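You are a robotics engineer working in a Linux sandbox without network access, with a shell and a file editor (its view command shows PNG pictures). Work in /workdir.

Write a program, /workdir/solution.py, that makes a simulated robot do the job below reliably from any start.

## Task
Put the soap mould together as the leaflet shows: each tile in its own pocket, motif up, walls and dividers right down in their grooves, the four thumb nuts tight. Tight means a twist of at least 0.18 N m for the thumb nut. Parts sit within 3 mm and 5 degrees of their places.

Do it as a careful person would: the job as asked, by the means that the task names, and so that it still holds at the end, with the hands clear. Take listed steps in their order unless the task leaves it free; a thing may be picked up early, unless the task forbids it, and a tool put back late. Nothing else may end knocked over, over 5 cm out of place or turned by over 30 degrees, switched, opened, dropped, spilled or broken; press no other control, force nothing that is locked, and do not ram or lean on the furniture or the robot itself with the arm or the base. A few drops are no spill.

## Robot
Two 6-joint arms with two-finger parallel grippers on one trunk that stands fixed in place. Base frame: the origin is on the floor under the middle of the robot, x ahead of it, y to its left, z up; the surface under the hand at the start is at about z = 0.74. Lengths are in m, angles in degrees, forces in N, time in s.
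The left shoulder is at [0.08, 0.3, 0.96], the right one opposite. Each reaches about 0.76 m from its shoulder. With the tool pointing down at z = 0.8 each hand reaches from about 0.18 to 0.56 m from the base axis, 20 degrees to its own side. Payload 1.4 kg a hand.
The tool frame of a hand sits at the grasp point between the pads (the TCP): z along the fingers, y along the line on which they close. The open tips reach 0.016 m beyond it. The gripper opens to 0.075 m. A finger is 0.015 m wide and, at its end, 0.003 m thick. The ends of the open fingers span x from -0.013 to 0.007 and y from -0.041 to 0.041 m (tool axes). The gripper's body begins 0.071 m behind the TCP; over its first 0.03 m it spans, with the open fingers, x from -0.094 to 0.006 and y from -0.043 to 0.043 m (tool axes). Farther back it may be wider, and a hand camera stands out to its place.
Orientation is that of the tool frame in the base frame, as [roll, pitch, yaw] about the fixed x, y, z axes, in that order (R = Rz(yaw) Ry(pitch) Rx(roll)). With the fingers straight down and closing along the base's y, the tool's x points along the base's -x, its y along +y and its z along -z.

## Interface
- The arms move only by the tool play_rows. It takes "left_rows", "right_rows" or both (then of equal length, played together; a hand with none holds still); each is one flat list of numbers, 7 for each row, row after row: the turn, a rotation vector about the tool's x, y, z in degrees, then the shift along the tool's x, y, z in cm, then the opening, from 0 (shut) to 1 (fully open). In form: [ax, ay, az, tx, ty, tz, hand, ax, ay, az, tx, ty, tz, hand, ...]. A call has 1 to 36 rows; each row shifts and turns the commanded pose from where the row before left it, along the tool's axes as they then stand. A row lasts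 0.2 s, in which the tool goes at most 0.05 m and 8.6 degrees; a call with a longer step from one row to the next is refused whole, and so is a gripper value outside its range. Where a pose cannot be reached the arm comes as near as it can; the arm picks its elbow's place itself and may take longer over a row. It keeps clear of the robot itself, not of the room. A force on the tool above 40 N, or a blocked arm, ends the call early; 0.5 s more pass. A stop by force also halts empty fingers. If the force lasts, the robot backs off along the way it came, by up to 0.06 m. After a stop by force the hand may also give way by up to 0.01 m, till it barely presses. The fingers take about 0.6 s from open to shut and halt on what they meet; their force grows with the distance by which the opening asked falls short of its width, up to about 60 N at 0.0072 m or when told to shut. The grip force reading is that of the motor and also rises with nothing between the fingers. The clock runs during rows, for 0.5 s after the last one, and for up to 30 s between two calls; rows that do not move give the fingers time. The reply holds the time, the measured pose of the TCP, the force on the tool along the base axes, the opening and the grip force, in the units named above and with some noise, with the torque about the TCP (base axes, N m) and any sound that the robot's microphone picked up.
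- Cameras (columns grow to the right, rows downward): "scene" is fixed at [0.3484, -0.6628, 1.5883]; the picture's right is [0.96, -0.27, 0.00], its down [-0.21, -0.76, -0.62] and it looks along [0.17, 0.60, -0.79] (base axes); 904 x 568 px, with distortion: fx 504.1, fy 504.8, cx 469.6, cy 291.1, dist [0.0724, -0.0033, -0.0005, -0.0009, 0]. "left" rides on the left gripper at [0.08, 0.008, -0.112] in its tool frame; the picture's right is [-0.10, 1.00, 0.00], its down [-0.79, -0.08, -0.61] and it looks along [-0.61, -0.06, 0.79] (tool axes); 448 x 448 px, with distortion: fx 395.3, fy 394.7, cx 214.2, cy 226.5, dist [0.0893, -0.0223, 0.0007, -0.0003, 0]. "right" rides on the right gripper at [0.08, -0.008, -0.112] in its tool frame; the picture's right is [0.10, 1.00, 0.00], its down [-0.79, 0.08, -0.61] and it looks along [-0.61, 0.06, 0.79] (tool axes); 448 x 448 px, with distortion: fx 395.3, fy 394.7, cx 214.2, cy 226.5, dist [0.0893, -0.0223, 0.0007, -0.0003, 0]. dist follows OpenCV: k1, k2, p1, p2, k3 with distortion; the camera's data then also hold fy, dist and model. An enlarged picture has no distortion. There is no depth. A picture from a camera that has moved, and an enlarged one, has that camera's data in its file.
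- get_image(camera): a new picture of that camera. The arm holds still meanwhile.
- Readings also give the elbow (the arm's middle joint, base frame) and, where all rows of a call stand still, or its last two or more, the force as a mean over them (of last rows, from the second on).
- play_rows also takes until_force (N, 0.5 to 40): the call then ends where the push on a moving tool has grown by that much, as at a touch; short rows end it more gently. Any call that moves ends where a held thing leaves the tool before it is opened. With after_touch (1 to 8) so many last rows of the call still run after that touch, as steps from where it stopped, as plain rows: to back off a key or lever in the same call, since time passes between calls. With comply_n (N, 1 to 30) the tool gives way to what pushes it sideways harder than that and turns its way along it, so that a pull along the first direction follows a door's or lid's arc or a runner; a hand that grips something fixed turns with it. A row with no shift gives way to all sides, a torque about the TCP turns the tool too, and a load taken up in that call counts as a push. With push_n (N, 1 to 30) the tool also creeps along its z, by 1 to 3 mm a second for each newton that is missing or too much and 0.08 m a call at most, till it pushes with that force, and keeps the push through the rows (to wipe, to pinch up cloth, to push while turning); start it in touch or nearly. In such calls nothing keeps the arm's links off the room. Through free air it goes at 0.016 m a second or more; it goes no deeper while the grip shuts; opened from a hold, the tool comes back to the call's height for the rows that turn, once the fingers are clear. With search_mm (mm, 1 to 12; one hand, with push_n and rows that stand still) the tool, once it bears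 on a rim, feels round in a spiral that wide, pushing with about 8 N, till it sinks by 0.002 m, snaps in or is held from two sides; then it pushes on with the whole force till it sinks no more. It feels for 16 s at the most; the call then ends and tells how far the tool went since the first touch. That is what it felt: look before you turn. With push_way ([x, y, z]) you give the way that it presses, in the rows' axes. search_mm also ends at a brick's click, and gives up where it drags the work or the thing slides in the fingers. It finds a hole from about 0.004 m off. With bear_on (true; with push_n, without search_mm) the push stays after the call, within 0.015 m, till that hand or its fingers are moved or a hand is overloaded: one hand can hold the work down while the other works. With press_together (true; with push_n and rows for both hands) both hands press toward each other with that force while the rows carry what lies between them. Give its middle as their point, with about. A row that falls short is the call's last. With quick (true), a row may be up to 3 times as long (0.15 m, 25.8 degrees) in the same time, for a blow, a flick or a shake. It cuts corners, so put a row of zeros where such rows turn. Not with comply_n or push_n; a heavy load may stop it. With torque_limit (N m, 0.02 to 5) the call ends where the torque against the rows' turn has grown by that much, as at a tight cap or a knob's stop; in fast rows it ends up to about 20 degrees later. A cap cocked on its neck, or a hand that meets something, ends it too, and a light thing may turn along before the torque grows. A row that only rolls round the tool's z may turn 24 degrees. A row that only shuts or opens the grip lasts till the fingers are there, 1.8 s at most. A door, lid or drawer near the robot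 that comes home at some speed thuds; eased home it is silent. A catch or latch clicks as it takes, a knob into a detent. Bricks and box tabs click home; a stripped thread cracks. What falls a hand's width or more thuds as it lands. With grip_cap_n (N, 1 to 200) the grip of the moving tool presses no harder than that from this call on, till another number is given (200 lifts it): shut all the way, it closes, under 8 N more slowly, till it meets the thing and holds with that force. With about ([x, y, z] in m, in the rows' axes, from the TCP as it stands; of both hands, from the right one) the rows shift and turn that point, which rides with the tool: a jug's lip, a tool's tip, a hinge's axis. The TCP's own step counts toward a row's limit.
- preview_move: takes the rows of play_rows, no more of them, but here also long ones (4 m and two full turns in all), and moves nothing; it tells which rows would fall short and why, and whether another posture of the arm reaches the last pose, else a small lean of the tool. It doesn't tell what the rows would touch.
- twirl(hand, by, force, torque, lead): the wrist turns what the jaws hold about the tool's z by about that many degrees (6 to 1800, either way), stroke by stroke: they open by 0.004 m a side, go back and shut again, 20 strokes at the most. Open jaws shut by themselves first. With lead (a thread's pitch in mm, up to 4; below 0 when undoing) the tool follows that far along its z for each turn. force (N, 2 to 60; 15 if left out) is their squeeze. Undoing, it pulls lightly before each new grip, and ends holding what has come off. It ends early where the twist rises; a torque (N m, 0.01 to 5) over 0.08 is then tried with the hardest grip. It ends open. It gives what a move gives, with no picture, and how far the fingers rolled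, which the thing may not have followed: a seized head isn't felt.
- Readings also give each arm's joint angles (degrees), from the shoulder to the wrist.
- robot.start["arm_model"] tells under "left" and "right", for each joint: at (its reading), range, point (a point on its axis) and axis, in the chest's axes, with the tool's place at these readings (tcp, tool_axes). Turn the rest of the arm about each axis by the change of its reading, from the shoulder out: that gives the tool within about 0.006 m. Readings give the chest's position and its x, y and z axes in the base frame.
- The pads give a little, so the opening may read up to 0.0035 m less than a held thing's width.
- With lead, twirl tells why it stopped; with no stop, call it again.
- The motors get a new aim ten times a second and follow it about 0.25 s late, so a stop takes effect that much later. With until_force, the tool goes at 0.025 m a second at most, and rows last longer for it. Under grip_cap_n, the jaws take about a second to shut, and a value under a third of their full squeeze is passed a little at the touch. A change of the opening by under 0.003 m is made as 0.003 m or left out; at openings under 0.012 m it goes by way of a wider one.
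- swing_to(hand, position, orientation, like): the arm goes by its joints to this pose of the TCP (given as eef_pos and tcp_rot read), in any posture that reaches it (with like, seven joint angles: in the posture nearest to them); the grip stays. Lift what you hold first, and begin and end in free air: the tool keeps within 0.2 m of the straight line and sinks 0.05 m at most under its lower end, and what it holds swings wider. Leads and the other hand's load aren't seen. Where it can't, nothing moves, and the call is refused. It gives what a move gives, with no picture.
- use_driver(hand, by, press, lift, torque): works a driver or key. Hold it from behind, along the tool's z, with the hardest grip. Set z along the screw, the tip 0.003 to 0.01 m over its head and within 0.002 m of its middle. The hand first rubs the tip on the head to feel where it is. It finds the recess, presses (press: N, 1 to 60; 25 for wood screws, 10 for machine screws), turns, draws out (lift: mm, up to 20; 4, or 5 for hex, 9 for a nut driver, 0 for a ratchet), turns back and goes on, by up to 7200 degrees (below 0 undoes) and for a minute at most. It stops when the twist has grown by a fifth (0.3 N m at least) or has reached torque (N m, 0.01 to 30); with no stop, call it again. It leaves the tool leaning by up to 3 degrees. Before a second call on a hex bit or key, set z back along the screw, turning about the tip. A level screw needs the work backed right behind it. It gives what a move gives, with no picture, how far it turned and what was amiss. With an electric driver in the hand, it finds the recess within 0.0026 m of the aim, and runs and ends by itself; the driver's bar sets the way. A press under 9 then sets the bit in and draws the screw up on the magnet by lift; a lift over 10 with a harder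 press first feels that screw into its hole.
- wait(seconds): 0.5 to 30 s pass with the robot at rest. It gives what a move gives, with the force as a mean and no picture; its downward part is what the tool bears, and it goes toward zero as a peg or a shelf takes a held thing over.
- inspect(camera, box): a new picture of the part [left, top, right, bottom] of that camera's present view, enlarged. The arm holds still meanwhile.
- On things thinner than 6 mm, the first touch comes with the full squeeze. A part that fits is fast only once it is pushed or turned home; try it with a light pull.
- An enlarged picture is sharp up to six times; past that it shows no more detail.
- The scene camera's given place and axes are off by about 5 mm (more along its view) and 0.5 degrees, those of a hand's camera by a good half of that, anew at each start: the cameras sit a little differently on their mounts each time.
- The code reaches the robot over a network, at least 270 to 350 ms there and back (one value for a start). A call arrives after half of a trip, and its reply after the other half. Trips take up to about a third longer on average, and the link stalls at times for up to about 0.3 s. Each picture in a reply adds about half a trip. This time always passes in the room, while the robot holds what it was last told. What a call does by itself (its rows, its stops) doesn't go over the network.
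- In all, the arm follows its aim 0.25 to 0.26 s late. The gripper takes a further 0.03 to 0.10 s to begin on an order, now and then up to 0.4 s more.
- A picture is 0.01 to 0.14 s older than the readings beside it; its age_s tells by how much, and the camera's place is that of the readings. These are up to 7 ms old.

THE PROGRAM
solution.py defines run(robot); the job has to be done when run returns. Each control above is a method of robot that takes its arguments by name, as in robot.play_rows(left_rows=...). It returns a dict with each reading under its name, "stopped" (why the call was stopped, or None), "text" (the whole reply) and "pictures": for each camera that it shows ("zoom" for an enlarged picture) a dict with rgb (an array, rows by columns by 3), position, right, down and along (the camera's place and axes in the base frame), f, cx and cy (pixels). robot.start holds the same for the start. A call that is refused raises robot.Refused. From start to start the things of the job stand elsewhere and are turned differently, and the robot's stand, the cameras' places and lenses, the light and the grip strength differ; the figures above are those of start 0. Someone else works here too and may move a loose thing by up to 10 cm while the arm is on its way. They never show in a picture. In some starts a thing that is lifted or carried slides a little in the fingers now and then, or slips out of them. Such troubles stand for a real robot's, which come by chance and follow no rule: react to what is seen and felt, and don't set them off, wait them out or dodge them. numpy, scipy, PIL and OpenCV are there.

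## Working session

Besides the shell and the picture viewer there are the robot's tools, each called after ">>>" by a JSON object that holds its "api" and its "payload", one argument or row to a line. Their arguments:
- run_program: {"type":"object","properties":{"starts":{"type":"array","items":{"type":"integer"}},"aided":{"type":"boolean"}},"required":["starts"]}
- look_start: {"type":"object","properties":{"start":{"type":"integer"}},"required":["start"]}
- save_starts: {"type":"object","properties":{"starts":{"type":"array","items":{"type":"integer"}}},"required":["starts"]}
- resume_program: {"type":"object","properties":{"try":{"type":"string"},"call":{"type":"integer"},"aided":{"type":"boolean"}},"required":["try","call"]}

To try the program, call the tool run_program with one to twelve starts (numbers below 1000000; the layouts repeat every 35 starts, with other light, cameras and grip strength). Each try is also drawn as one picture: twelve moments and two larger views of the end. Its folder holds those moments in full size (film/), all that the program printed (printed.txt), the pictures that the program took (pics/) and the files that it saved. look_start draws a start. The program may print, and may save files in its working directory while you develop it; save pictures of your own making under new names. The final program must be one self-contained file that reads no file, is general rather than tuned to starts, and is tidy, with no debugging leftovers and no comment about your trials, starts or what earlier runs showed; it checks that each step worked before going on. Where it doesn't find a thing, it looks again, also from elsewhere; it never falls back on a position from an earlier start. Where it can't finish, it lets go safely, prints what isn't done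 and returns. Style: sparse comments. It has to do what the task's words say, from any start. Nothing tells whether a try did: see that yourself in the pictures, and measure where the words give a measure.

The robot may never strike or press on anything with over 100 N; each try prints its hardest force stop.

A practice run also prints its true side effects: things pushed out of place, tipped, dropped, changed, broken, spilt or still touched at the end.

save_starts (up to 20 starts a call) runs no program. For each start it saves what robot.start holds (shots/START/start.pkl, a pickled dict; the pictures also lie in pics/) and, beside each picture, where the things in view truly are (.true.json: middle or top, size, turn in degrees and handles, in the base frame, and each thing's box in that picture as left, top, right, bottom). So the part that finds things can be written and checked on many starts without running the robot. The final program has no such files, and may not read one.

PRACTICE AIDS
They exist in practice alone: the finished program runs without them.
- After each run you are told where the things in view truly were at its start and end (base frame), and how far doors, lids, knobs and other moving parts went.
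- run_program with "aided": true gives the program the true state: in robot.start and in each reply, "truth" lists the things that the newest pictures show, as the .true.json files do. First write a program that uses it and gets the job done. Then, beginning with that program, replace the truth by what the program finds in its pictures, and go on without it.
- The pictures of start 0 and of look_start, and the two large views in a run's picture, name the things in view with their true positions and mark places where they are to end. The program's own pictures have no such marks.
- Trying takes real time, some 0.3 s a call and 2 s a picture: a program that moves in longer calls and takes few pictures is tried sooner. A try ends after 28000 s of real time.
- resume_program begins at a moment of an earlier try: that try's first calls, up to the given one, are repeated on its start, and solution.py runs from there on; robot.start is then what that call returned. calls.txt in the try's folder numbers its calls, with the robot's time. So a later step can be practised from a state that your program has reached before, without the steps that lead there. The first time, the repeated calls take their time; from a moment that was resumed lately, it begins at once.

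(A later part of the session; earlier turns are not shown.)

View /workdir/pics/sheet0.png

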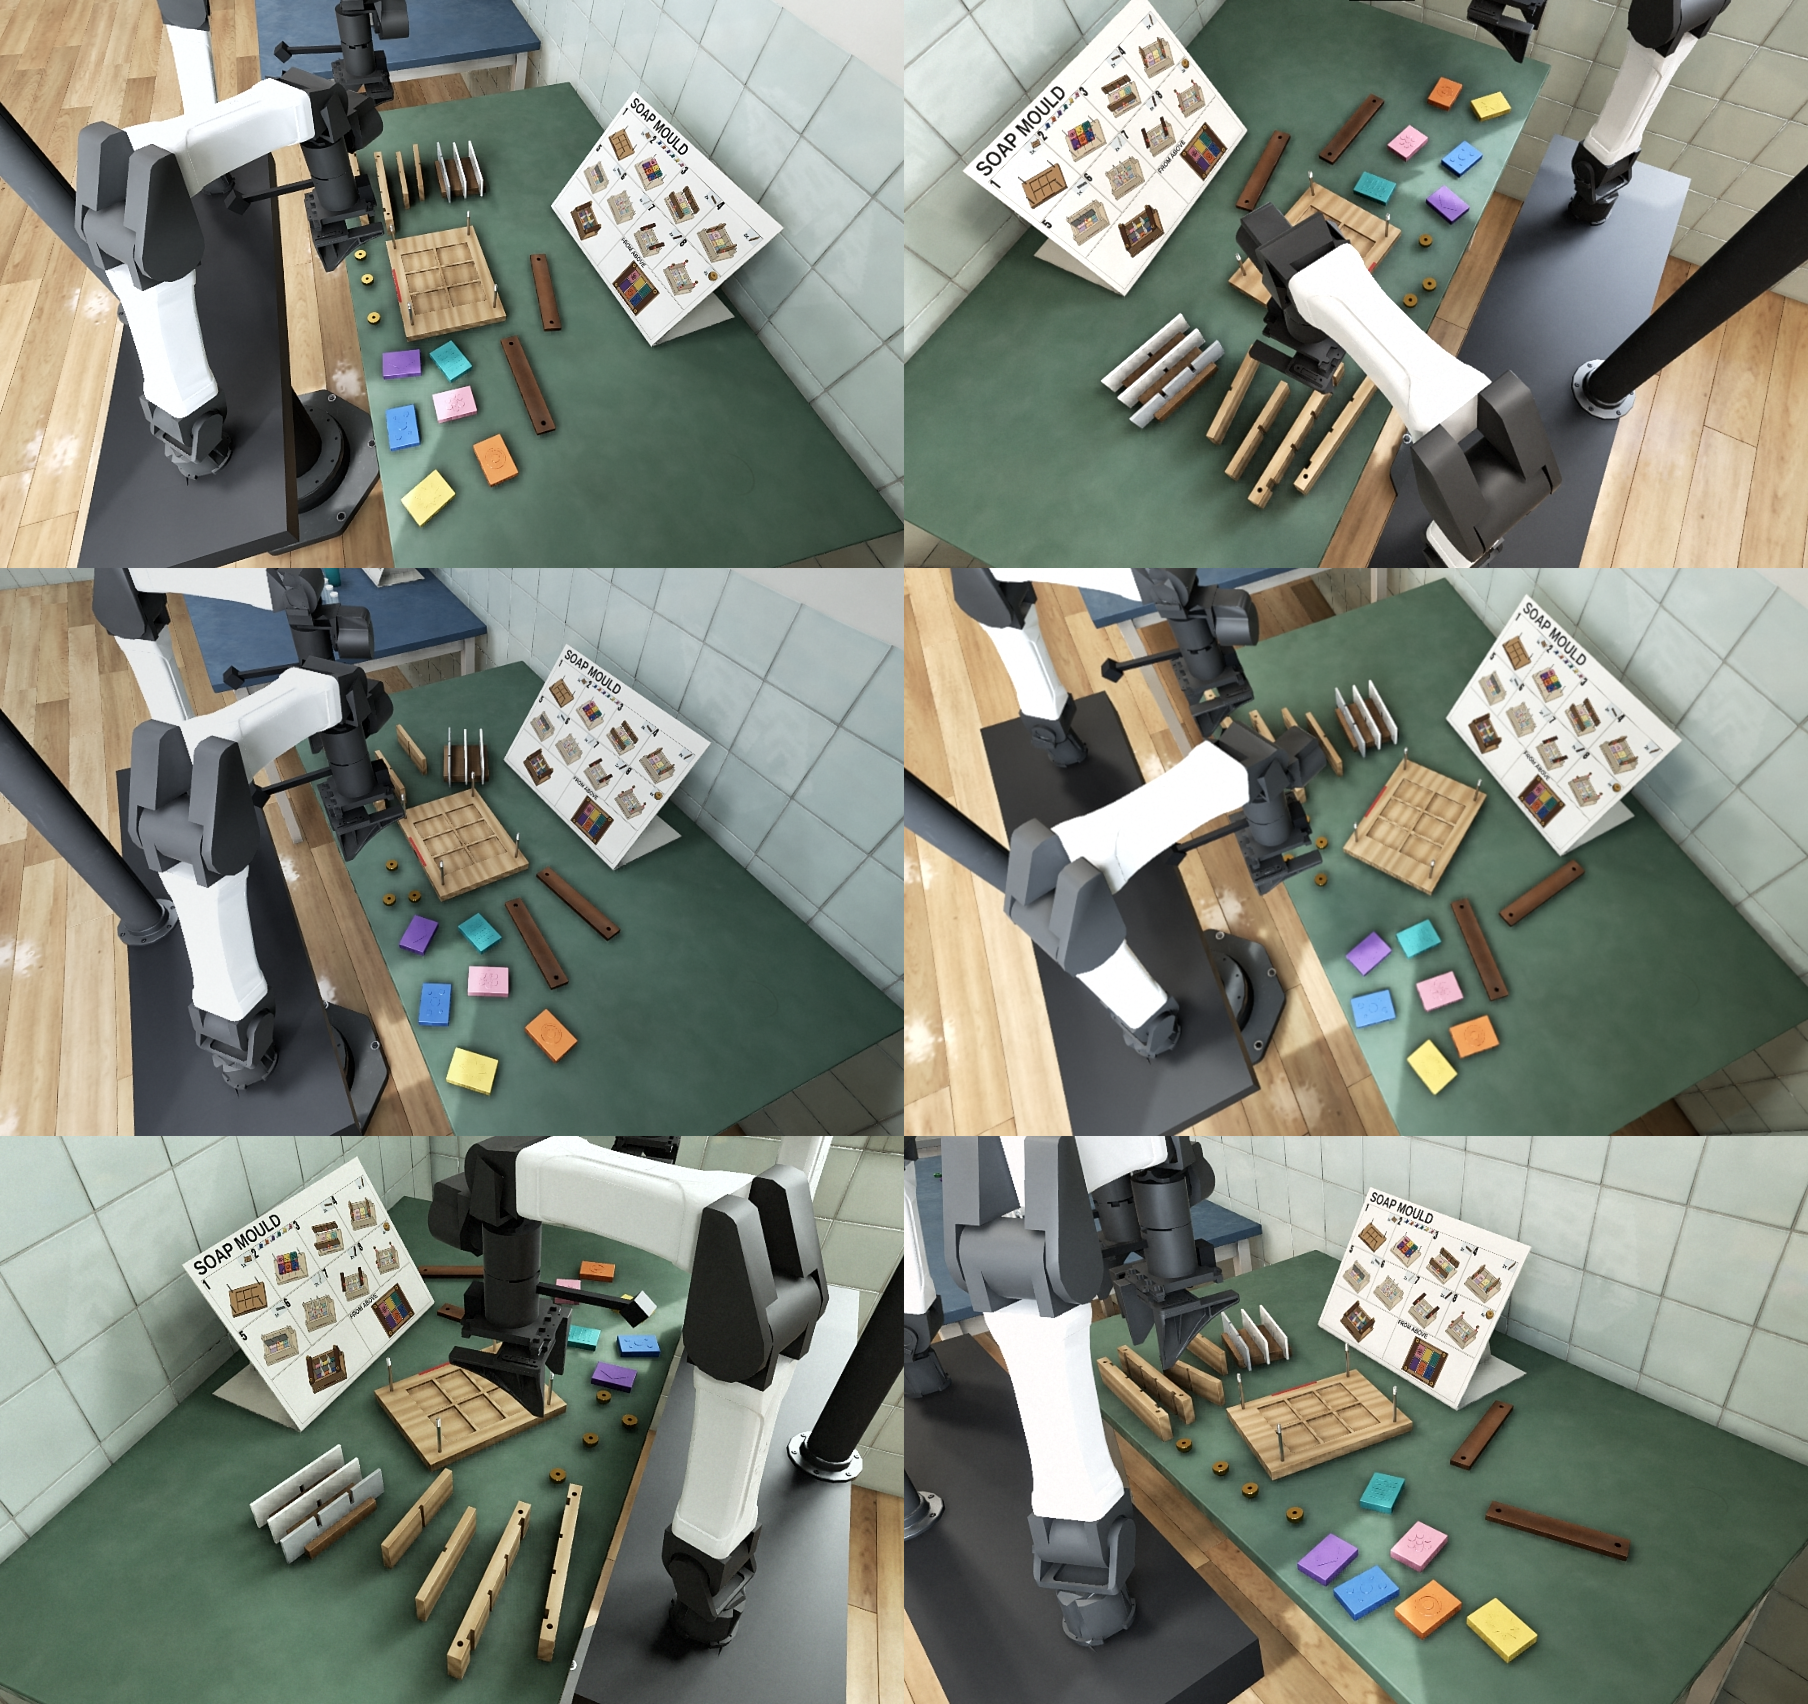

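View /workdir/pics/sheet1.png

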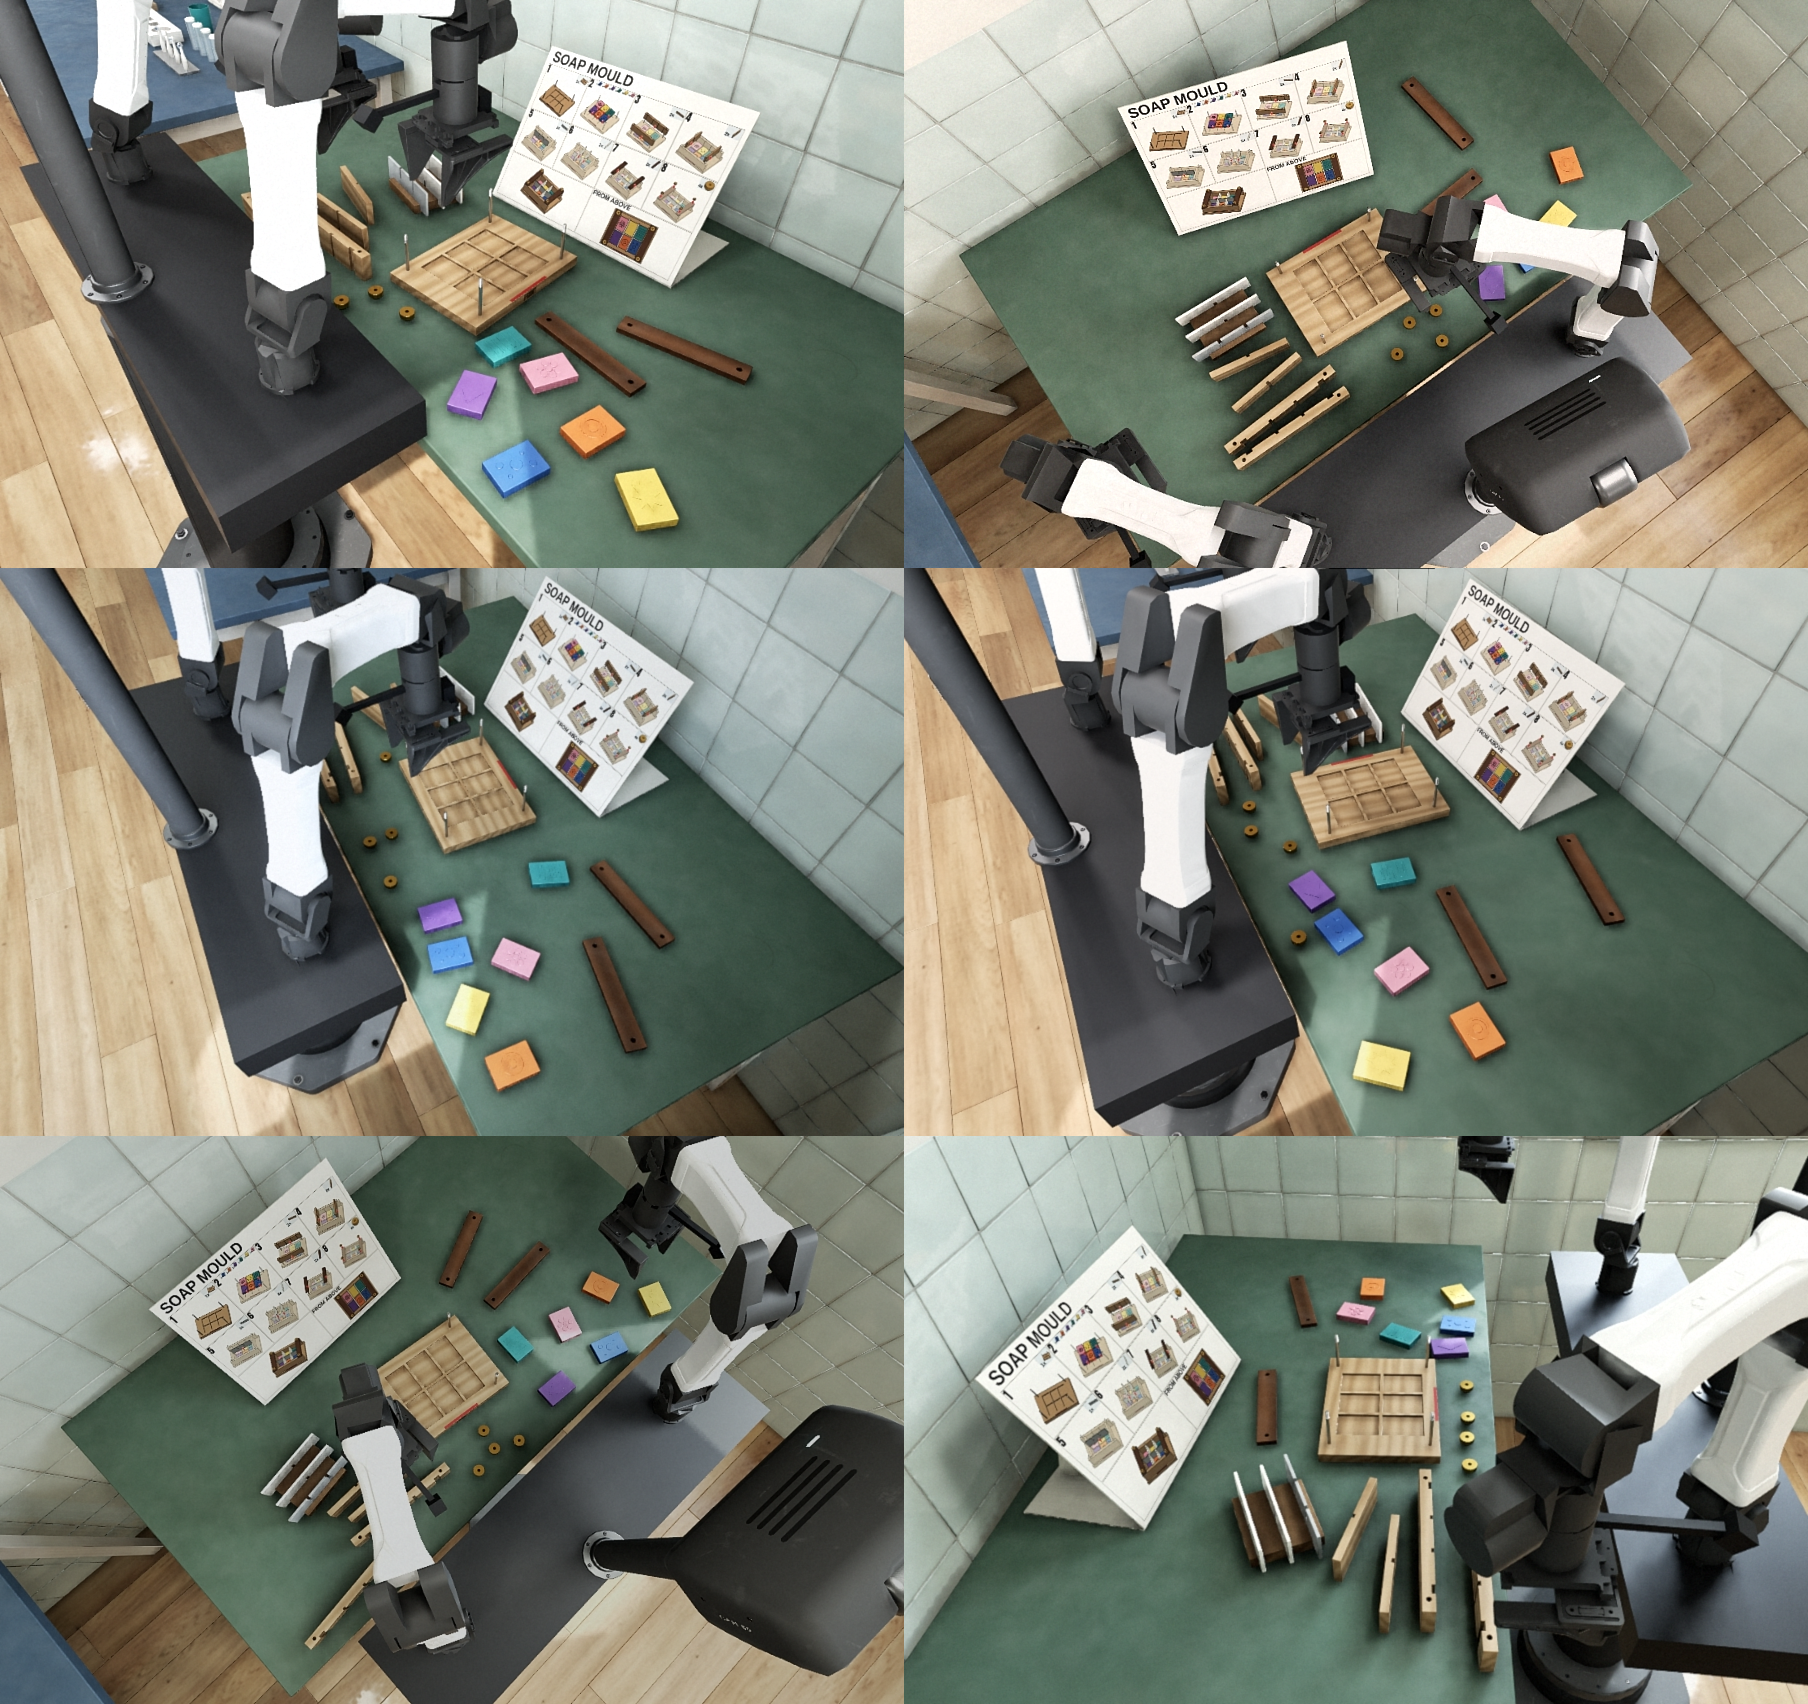

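```bash
cd /workdir; cat > solution.py <<'EOF'
import numpy as np, pickle
def run(robot):
    out=[]
    boxes=[[60,0,345,300],[75,100,215,220],[150,20,280,150],[130,160,290,290],[220,60,350,200]]
    for b in boxes:
        r=robot.inspect(camera='scene',box=b)
        print(r['text'])
        p=r['pictures']['zoom']
        print({k:(v.shape if k=='rgb' else v) for k,v in p.items()})
    r=robot.get_image(camera='left')
    print(r['text'], r['pictures'].keys())
    r=robot.inspect(camera='left',box=[0,0,448,448])
    p=r['pictures']['zoom']
    print({k:(v.shape if k=='rgb' else v) for k,v in p.items()})
    r=robot.inspect(camera='left',box=[100,100,200,150])
    p=r['pictures']['zoom']
    print({k:(v.shape if k=='rgb' else v) for k,v in p.items()})
    r=robot.play_rows(left_rows=[0,0,0,0,0,-1,1]*3)
    print(r['text'], r['pictures'].keys(), r.keys())
    print([m for m in dir(robot) if not m.startswith('_')])
EOF
```

```text
(no output)
```

>>> {"api": "run_program", "payload": {
  "starts": [1]
}}

```text
start 1: the program ran to its end; ended at 6 s after 9 calls; force stops 0; side effects: none; picture: runs/004_start1/film.png
truly, at the start (base frame, m): mould base middle [0.468, -0.07, 0.786], turned -98.0 degrees; pink motif tile middle [0.427, -0.388, 0.747], turned -16.0 degrees; yellow motif tile middle [0.309, -0.552, 0.747], turned -43.0 degrees; teal motif tile middle [0.44, -0.258, 0.747], turned -90.0 degrees; purple motif tile middle [0.297, -0.284, 0.747], turned -112.0 degrees; orange motif tile middle [0.409, -0.545, 0.747], turned 178.0 degrees; blue motif tile middle [0.312, -0.399, 0.747], turned -20.0 degrees; long wall middle [0.284, 0.182, 0.765], turned -98.0 degrees; end wall middle [0.4, 0.251, 0.765], turned 88.0 degrees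; cross divider middle [0.589, 0.23, 0.771], turned -107.0 degrees; clamp bar middle [0.546, -0.376, 0.745], turned 83.0 degrees; long wall middle [0.342, 0.226, 0.765], turned 86.0 degrees; end wall middle [0.463, 0.218, 0.765], turned -85.0 degrees; cross divider middle [0.627, 0.218, 0.771], turned -107.0 degrees; clamp bar middle [0.657, -0.204, 0.745], turned -83.0 degrees; long divider middle [0.551, 0.241, 0.771], turned -107.0 degrees
truly, at the end (base frame, m): mould base middle [0.468, -0.07, 0.786], turned -98.0 degrees; pink motif tile middle [0.427, -0.388, 0.747], turned -16.0 degrees; yellow motif tile middle [0.309, -0.552, 0.747], turned -43.0 degrees; teal motif tile middle [0.44, -0.258, 0.747], turned -90.0 degrees; purple motif tile middle [0.297, -0.284, 0.747], turned -112.0 degrees; orange motif tile middle [0.409, -0.545, 0.747], turned 178.0 degrees; blue motif tile middle [0.312, -0.399, 0.747], turned -20.0 degrees; long wall middle [0.284, 0.182, 0.765], turned -98.0 degrees; end wall middle [0.4, 0.251, 0.765], turned 88.0 degrees; cross divider middle [0.589, 0.23, 0.771], turned -107.0 degrees; clamp bar middle [0.546, -0.376, 0.745], turned 83.0 degrees; long wall middle [0.342, 0.226, 0.765], turned 86.0 degrees; end wall middle [0.463, 0.218, 0.765], turned -85.0 degrees; cross divider middle [0.627, 0.218, 0.771], turned -107.0 degrees; clamp bar middle [0.657, -0.204, 0.745], turned -83.0 degrees; long divider middle [0.551, 0.241, 0.771], turned -107.0 degrees
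    ]), 'down': array([-0.3875,  0.8021, -0.4543]), 'along': array([ 0.1976, -0.4091, -0.8909]), 'f': 2685.4, 'cx': 1566.4, 'cy': 1186.8, 'age_s': 0.046, 'rgb': (571, 904, 3)}
4.44 times; it has an f, cx and cy of its own
{'position': array([0.1507, 0.3894, 1.703 ]), 'right': array([-0.9004, -0.435 ,  0.    ]), 'down': array([-0.3875,  0.8021, -0.4543]), 'along': array([ 0.1976, -0.4091, -0.8909]), 'f': 2658.6, 'cx': 1582.5, 'cy': 574.8, 'age_s': 0.063, 'rgb': (571, 904, 3)}
4.14 times; it has an f, cx and cy of its own
{'position': array([0.1507, 0.3894, 1.703 ]), 'right': array([-0.9004, -0.435 ,  0.    ]), 'down': array([-0.3875,  0.8021, -0.4543]), 'along': array([ 0.1976, -0.4091, -0.8909]), 'f': 2477.7, 'cx': 1204.1, 'cy': 940.9, 'age_s': 0.06, 'rgb': (571, 904, 3)}
taken dict_keys(['left'])
{'position': array([0.2082, 0.1764, 1.0979]), 'right': array([0.104 , 0.9945, 0.0028]), 'down': array([ 0.785 , -0.0838,  0.6138]), 'along': array([ 0.6107, -0.0616, -0.7894]), 'f': 404.7, 'cx': 214.5, 'cy': 226.5, 'age_s': 0.042, 'rgb': (448, 448, 3)}
{'position': array([0.2082, 0.1764, 1.0979]), 'right': array([0.104 , 0.9945, 0.0028]), 'down': array([ 0.785 , -0.0838,  0.6138]), 'along': array([ 0.6107, -0.0616, -0.7894]), 'f': 1789.0, 'cx': 511.5, 'cy': 679.8, 'age_s': 0.046, 'rgb': (448, 448, 3)}
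t: 5.8
left_eef_pos: [0.2903, 0.1688, 1.017]
left_tcp_rot: [179.9, 0.4, 179.8]
left_ft_force: [-0.9, -1.3, 1.1]
left_moment: [0.02, -0.01, 0.0]
left_opening: 0.0751
left_finger_force: 0.1
left_joint angles: [25.7, 7.2, 0.0, 88.4, 84.1, 90.3, 25.5]
left_elbow: [0.108, 0.2769, 1.2221]
right_eef_pos: [0.2637, -0.4542, 1.0096]
right_tcp_rot: [-179.5, 0.0, 179.7]
right_ft_force: [0.0, 0.0, -0.1]
right_moment: [-0.02, 0.0, 0.03]
right_opening: 0.0751
right_finger_force: 0.1
right_joint angles: [-31.7, 4.3, 0.0, 93.3, 82.1, 90.4, -31.4]
right_elbow: [0.094, -0.3208, 1.2228]
left joints allow a turn about the tool's z of: [150.0, -90.0]
chest position: [-0.0001, -0.0, 0.96]
chest axes: [[1.0, 0.0, 0.0], [0.0, 1.0, 0.0], [0.0, 0.0, 1.0]] dict_keys([]) dict_keys(['stopped', 'text', 't', 'left_eef_pos', 'left_tcp_rot', 'left_ft_force', 'left_moment', 'left_opening', 'left_finger_force', 'left_joint angles', 'left_elbow', 'right_eef_pos', 'right_tcp_rot', 'right_ft_force', 'right_moment', 'right_opening', 'right_finger_force', 'right_joint angles', 'right_elbow', "left joints allow a turn about the tool's z of", 'chest position', 'chest axes', 'pictures'])
['Refused', 'start']
```

```bash
cd /workdir; ls -R runs/004_start1; cat runs/004_start1/calls.txt; head -c 1500 runs/004_start1/printed.txt
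```

```text
runs/004_start1:
calls.txt
film
film.png
pics
printed.txt
solution.py

runs/004_start1/film:
00_0s.png
01_0s.png
02_0s.png
03_6s.png
04_6s.png
05_6s.png
06_6s.png
07_6s.png
08_6s.png
09_6s.png
10_6s.png
11_6s.png

runs/004_start1/pics:
000_left.json
000_left.png
000_right.json
000_right.png
000_scene.json
000_scene.png
001_zoom.json
001_zoom.png
002_zoom.json
002_zoom.png
003_zoom.json
003_zoom.png
004_zoom.json
004_zoom.png
005_zoom.json
005_zoom.png
006_left.json
006_left.png
007_zoom.json
007_zoom.png
008_zoom.json
008_zoom.png
1 0.2 s inspect
2 0.8 s inspect
3 1.3 s inspect
4 1.8 s inspect
5 2.4 s inspect
6 2.9 s get_image
7 3.4 s inspect
8 4.0 s inspect
9 5.8 s play_rows
1.94 times; it has an f, cx and cy of its own
{'position': array([0.1507, 0.3894, 1.703 ]), 'right': array([-0.9004, -0.435 ,  0.    ]), 'down': array([-0.3875,  0.8021, -0.4543]), 'along': array([ 0.1976, -0.4091, -0.8909]), 'f': 1164.0, 'cx': 879.5, 'cy': 553.4, 'age_s': 0.099, 'rgb': (571, 904, 3)}
4.83 times; it has an f, cx and cy of its own
{'position': array([0.1507, 0.3894, 1.703 ]), 'right': array([-0.9004, -0.435 ,  0.    ]), 'down': array([-0.3875,  0.8021, -0.4543]), 'along': array([ 0.1976, -0.4091, -0.8909]), 'f': 2891.4, 'cx': 1976.6, 'cy': 902.1, 'age_s': 0.059, 'rgb': (571, 904, 3)}
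4.48 times; it has an f, cx and cy of its own
{'position': array([0.1507, 0.3894, 1.703 ]), 'right': array([-0.9004, -0.435 ,  0.    ]), 'down': array([-0.3875,  0.8021, -0.4543]), 'along': array([ 0.1976, -0.4091, -0.8909]), 'f': 2685.4, 'cx': 1566.4, 'cy': 1186.8, 'age_s': 0.046, 'rgb': (571, 904, 3)}
4.44 times; it has an f, cx and cy of its own
{'position': array([0.1507, 0.3894, 1.703 ]), 'right': array([-0.9004, -0.435 ,  0.    ]), 'down': array([-0.3875,  0.8021, -0.4543]), 'along': array([ 0.1976, -0.4091, -0.8909]), 'f': 2658.6, 'cx': 1582.5, 'cy': 574.8, 'age_s': 0.063, 'rgb': (571, 904, 3)}
4.14 times; it has an f, cx and cy of its own
{'position': array([0.1507, 0.3894, 1.703 ]), 'right': array([-0.9004, -0.435 ,  0.    ]), 'down': array([-0.3875,  0.8021, -0.4543]), 'along': array([ 0.1976, -0.4091, -0.8909]), 'f': 2477.7, 'cx': 1204.1, 'cy': 940.9, 'age_s': 0.06, 'rg
```

View /workdir/runs/004_start1/pics/001_zoom.png

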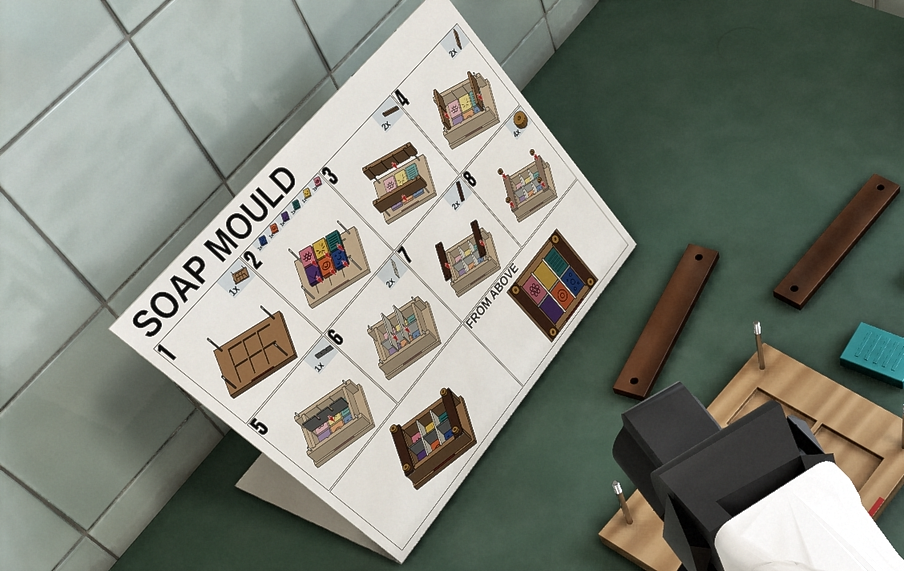

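View /workdir/runs/004_start1/pics/002_zoom.png

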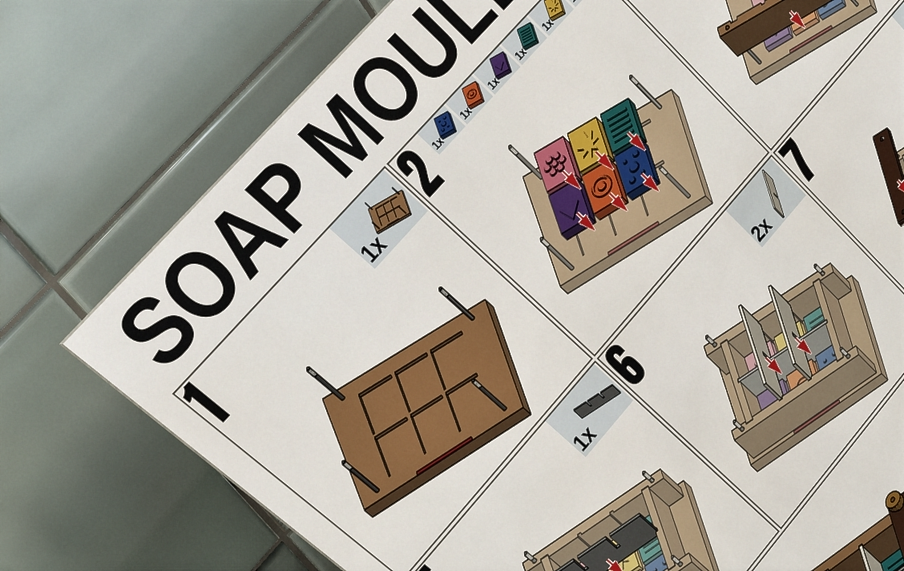

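View /workdir/runs/004_start1/pics/005_zoom.png

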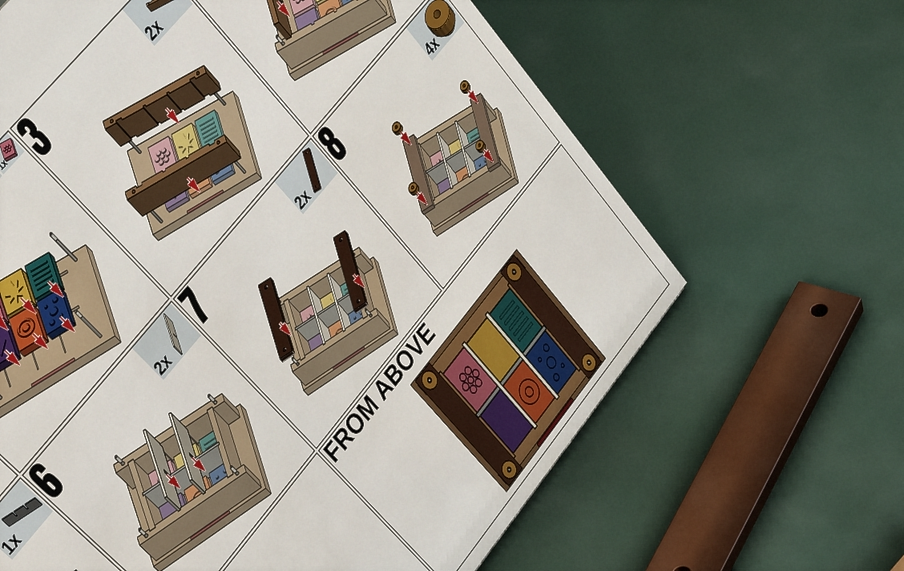

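View /workdir/runs/004_start1/film.png

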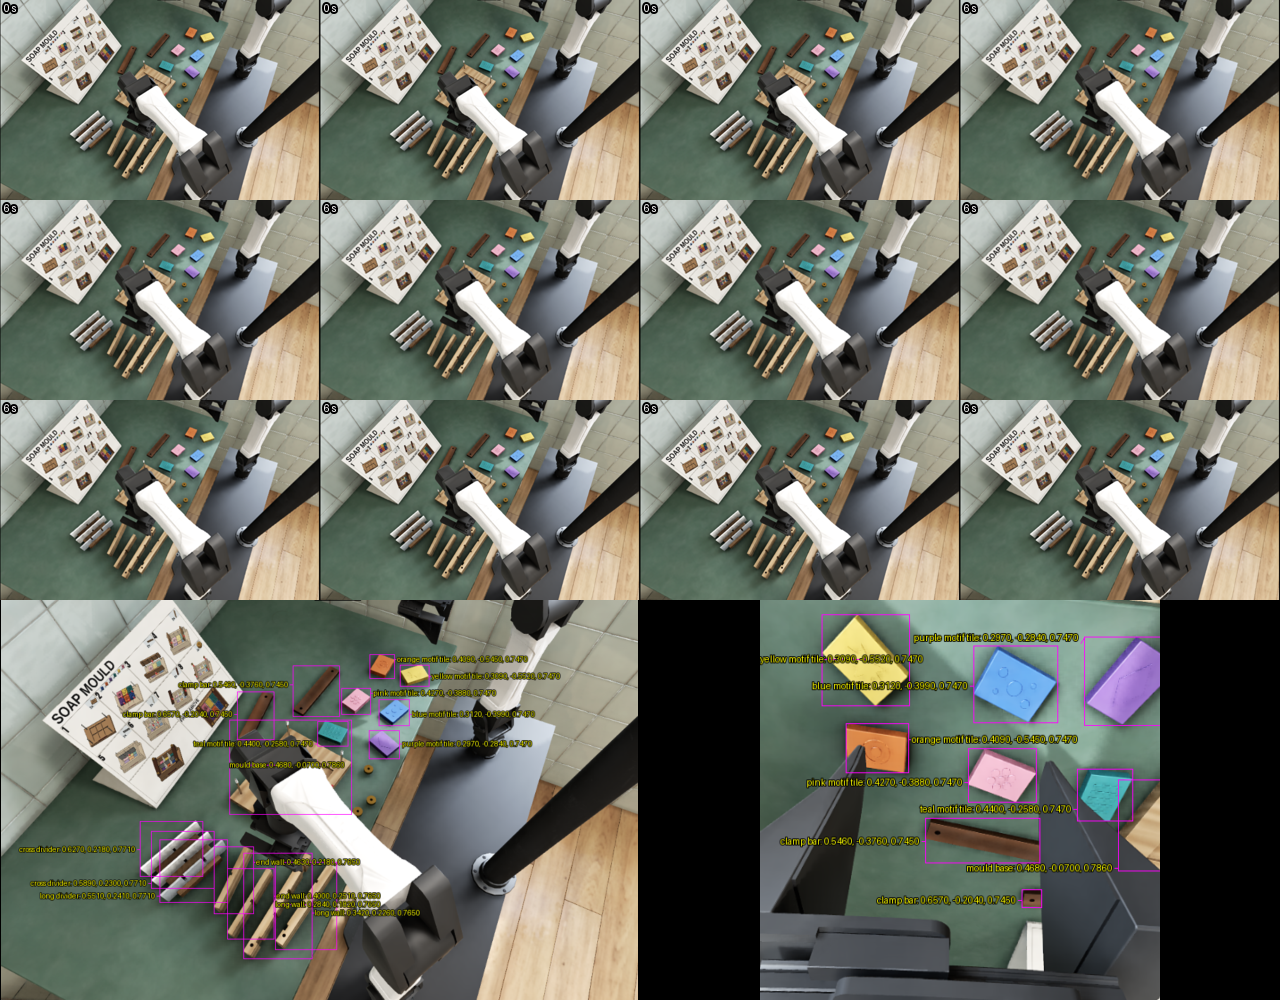

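```bash
cd /workdir; mkdir -p dev; cat > dev/layouts.py <<'EOF'
import json,pickle,numpy as np,cv2
def things(s):
    t=json.load(open(f'/workdir/shots/{s}/pics/000_scene.true.json'))['things']
    for c in ['left','right']:
        for x in json.load(open(f'/workdir/shots/{s}/pics/000_{c}.true.json'))['things']:
            if not any(y['name']==x['name'] and y['centre']==x['centre'] for y in t): t.append(x)
    return t
if __name__=='__main__':
    S=230
    W=np.full((9*190,4*400,3),255,np.uint8)
    for s in range(35):
        ox,oy=(s%4)*400,(s//4)*190
        def P(p): return (int(ox+200-p[1]*S),int(oy+205-p[0]*S))
        for sg in (1,-1):
            pts=[P((0.06+0.52*np.cos(a),sg*0.3+0.52*np.sin(a))) for a in np.linspace(-1.4,1.4,30)]
            cv2.polylines(W,[np.array(pts)],False,(200,200,255))
        for x in things(s):
            a=np.radians(x['yaw']);R=np.array([[np.cos(a),-np.sin(a)],[np.sin(a),np.cos(a)]])
            c=np.array([[1,1],[1,-1],[-1,-1],[-1,1]])*np.array(x['size'][:2])/2@R.T+x['centre'][:2]
            cv2.polylines(W,[np.array([P(p) for p in c])],True,(0,0,0))
            if x['name']=='mould base': cv2.circle(W,P(R@[0,-0.1]+x['centre'][:2]),3,(0,0,255),-1)
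        cv2.putText(W,str(s),(ox+10,oy+30),0,0.7,(255,0,0))
    cv2.imwrite('/workdir/pics/layouts.png',W)
    st={}
    for s in range(35):
        for x in things(s):
            c=x['centre']; st.setdefault(x['name'],[]).append([c[0],c[1],np.hypot(c[0]-.06,c[1]-.3),np.hypot(c[0]-.06,c[1]+.3),x['yaw']%180])
    for k,v in st.items():
        v=np.array(v); print(k,len(v),v.min(0).round(2),v.max(0).round(2))
EOF
python3 dev/layouts.py
```

```text
mould base 35 [ 0.41 -0.17  0.44  0.43  0.  ] [6.90e-01 9.00e-02 7.00e-01 6.90e-01 1.79e+02]
pink motif tile 35 [ 0.34 -0.46  0.64  0.29  1.  ] [  0.66  -0.23   0.86   0.6  169.  ]
yellow motif tile 34 [ 0.24 -0.64  0.7   0.22  3.  ] [  0.45  -0.36   0.98   0.44 174.  ]
teal motif tile 35 [ 0.35 -0.37  0.52  0.29  9.  ] [ 5.90e-01 -7.00e-02  7.80e-01  5.40e-01  1.42e+02]
purple motif tile 35 [ 0.24 -0.38  0.46  0.2   1.  ] [ 4.40e-01 -8.00e-02  7.10e-01  3.90e-01  1.79e+02]
orange motif tile 35 [ 0.27 -0.61  0.68  0.29  1.  ] [  0.64  -0.3    1.     0.61 178.  ]
blue motif tile 34 [ 0.24 -0.51  0.57  0.19  6.  ] [  0.46  -0.23   0.83   0.41 177.  ]
long wall 70 [2.2e-01 6.0e-02 1.6e-01 4.3e-01 7.9e+01] [  0.45   0.45   0.39   0.81 105.  ]
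end wall 70 [ 0.32  0.09  0.28  0.48 71.  ] [  0.57   0.41   0.52   0.82 110.  ]
cross divider 70 [ 0.48  0.11  0.42  0.64 59.  ] [  0.73   0.39   0.68   0.92 126.  ]
clamp bar 70 [ 0.45 -0.55  0.56  0.39  0.  ] [7.80e-01 8.00e-02 1.00e+00 7.80e-01 1.79e+02]
long divider 35 [ 0.44  0.12  0.38  0.61 59.  ] [  0.65   0.37   0.6    0.85 126.  ]
thumb nut 2 [ 0.32  0.09  0.31  0.48 22.  ] [ 0.34  0.13  0.35  0.51 67.  ]
```

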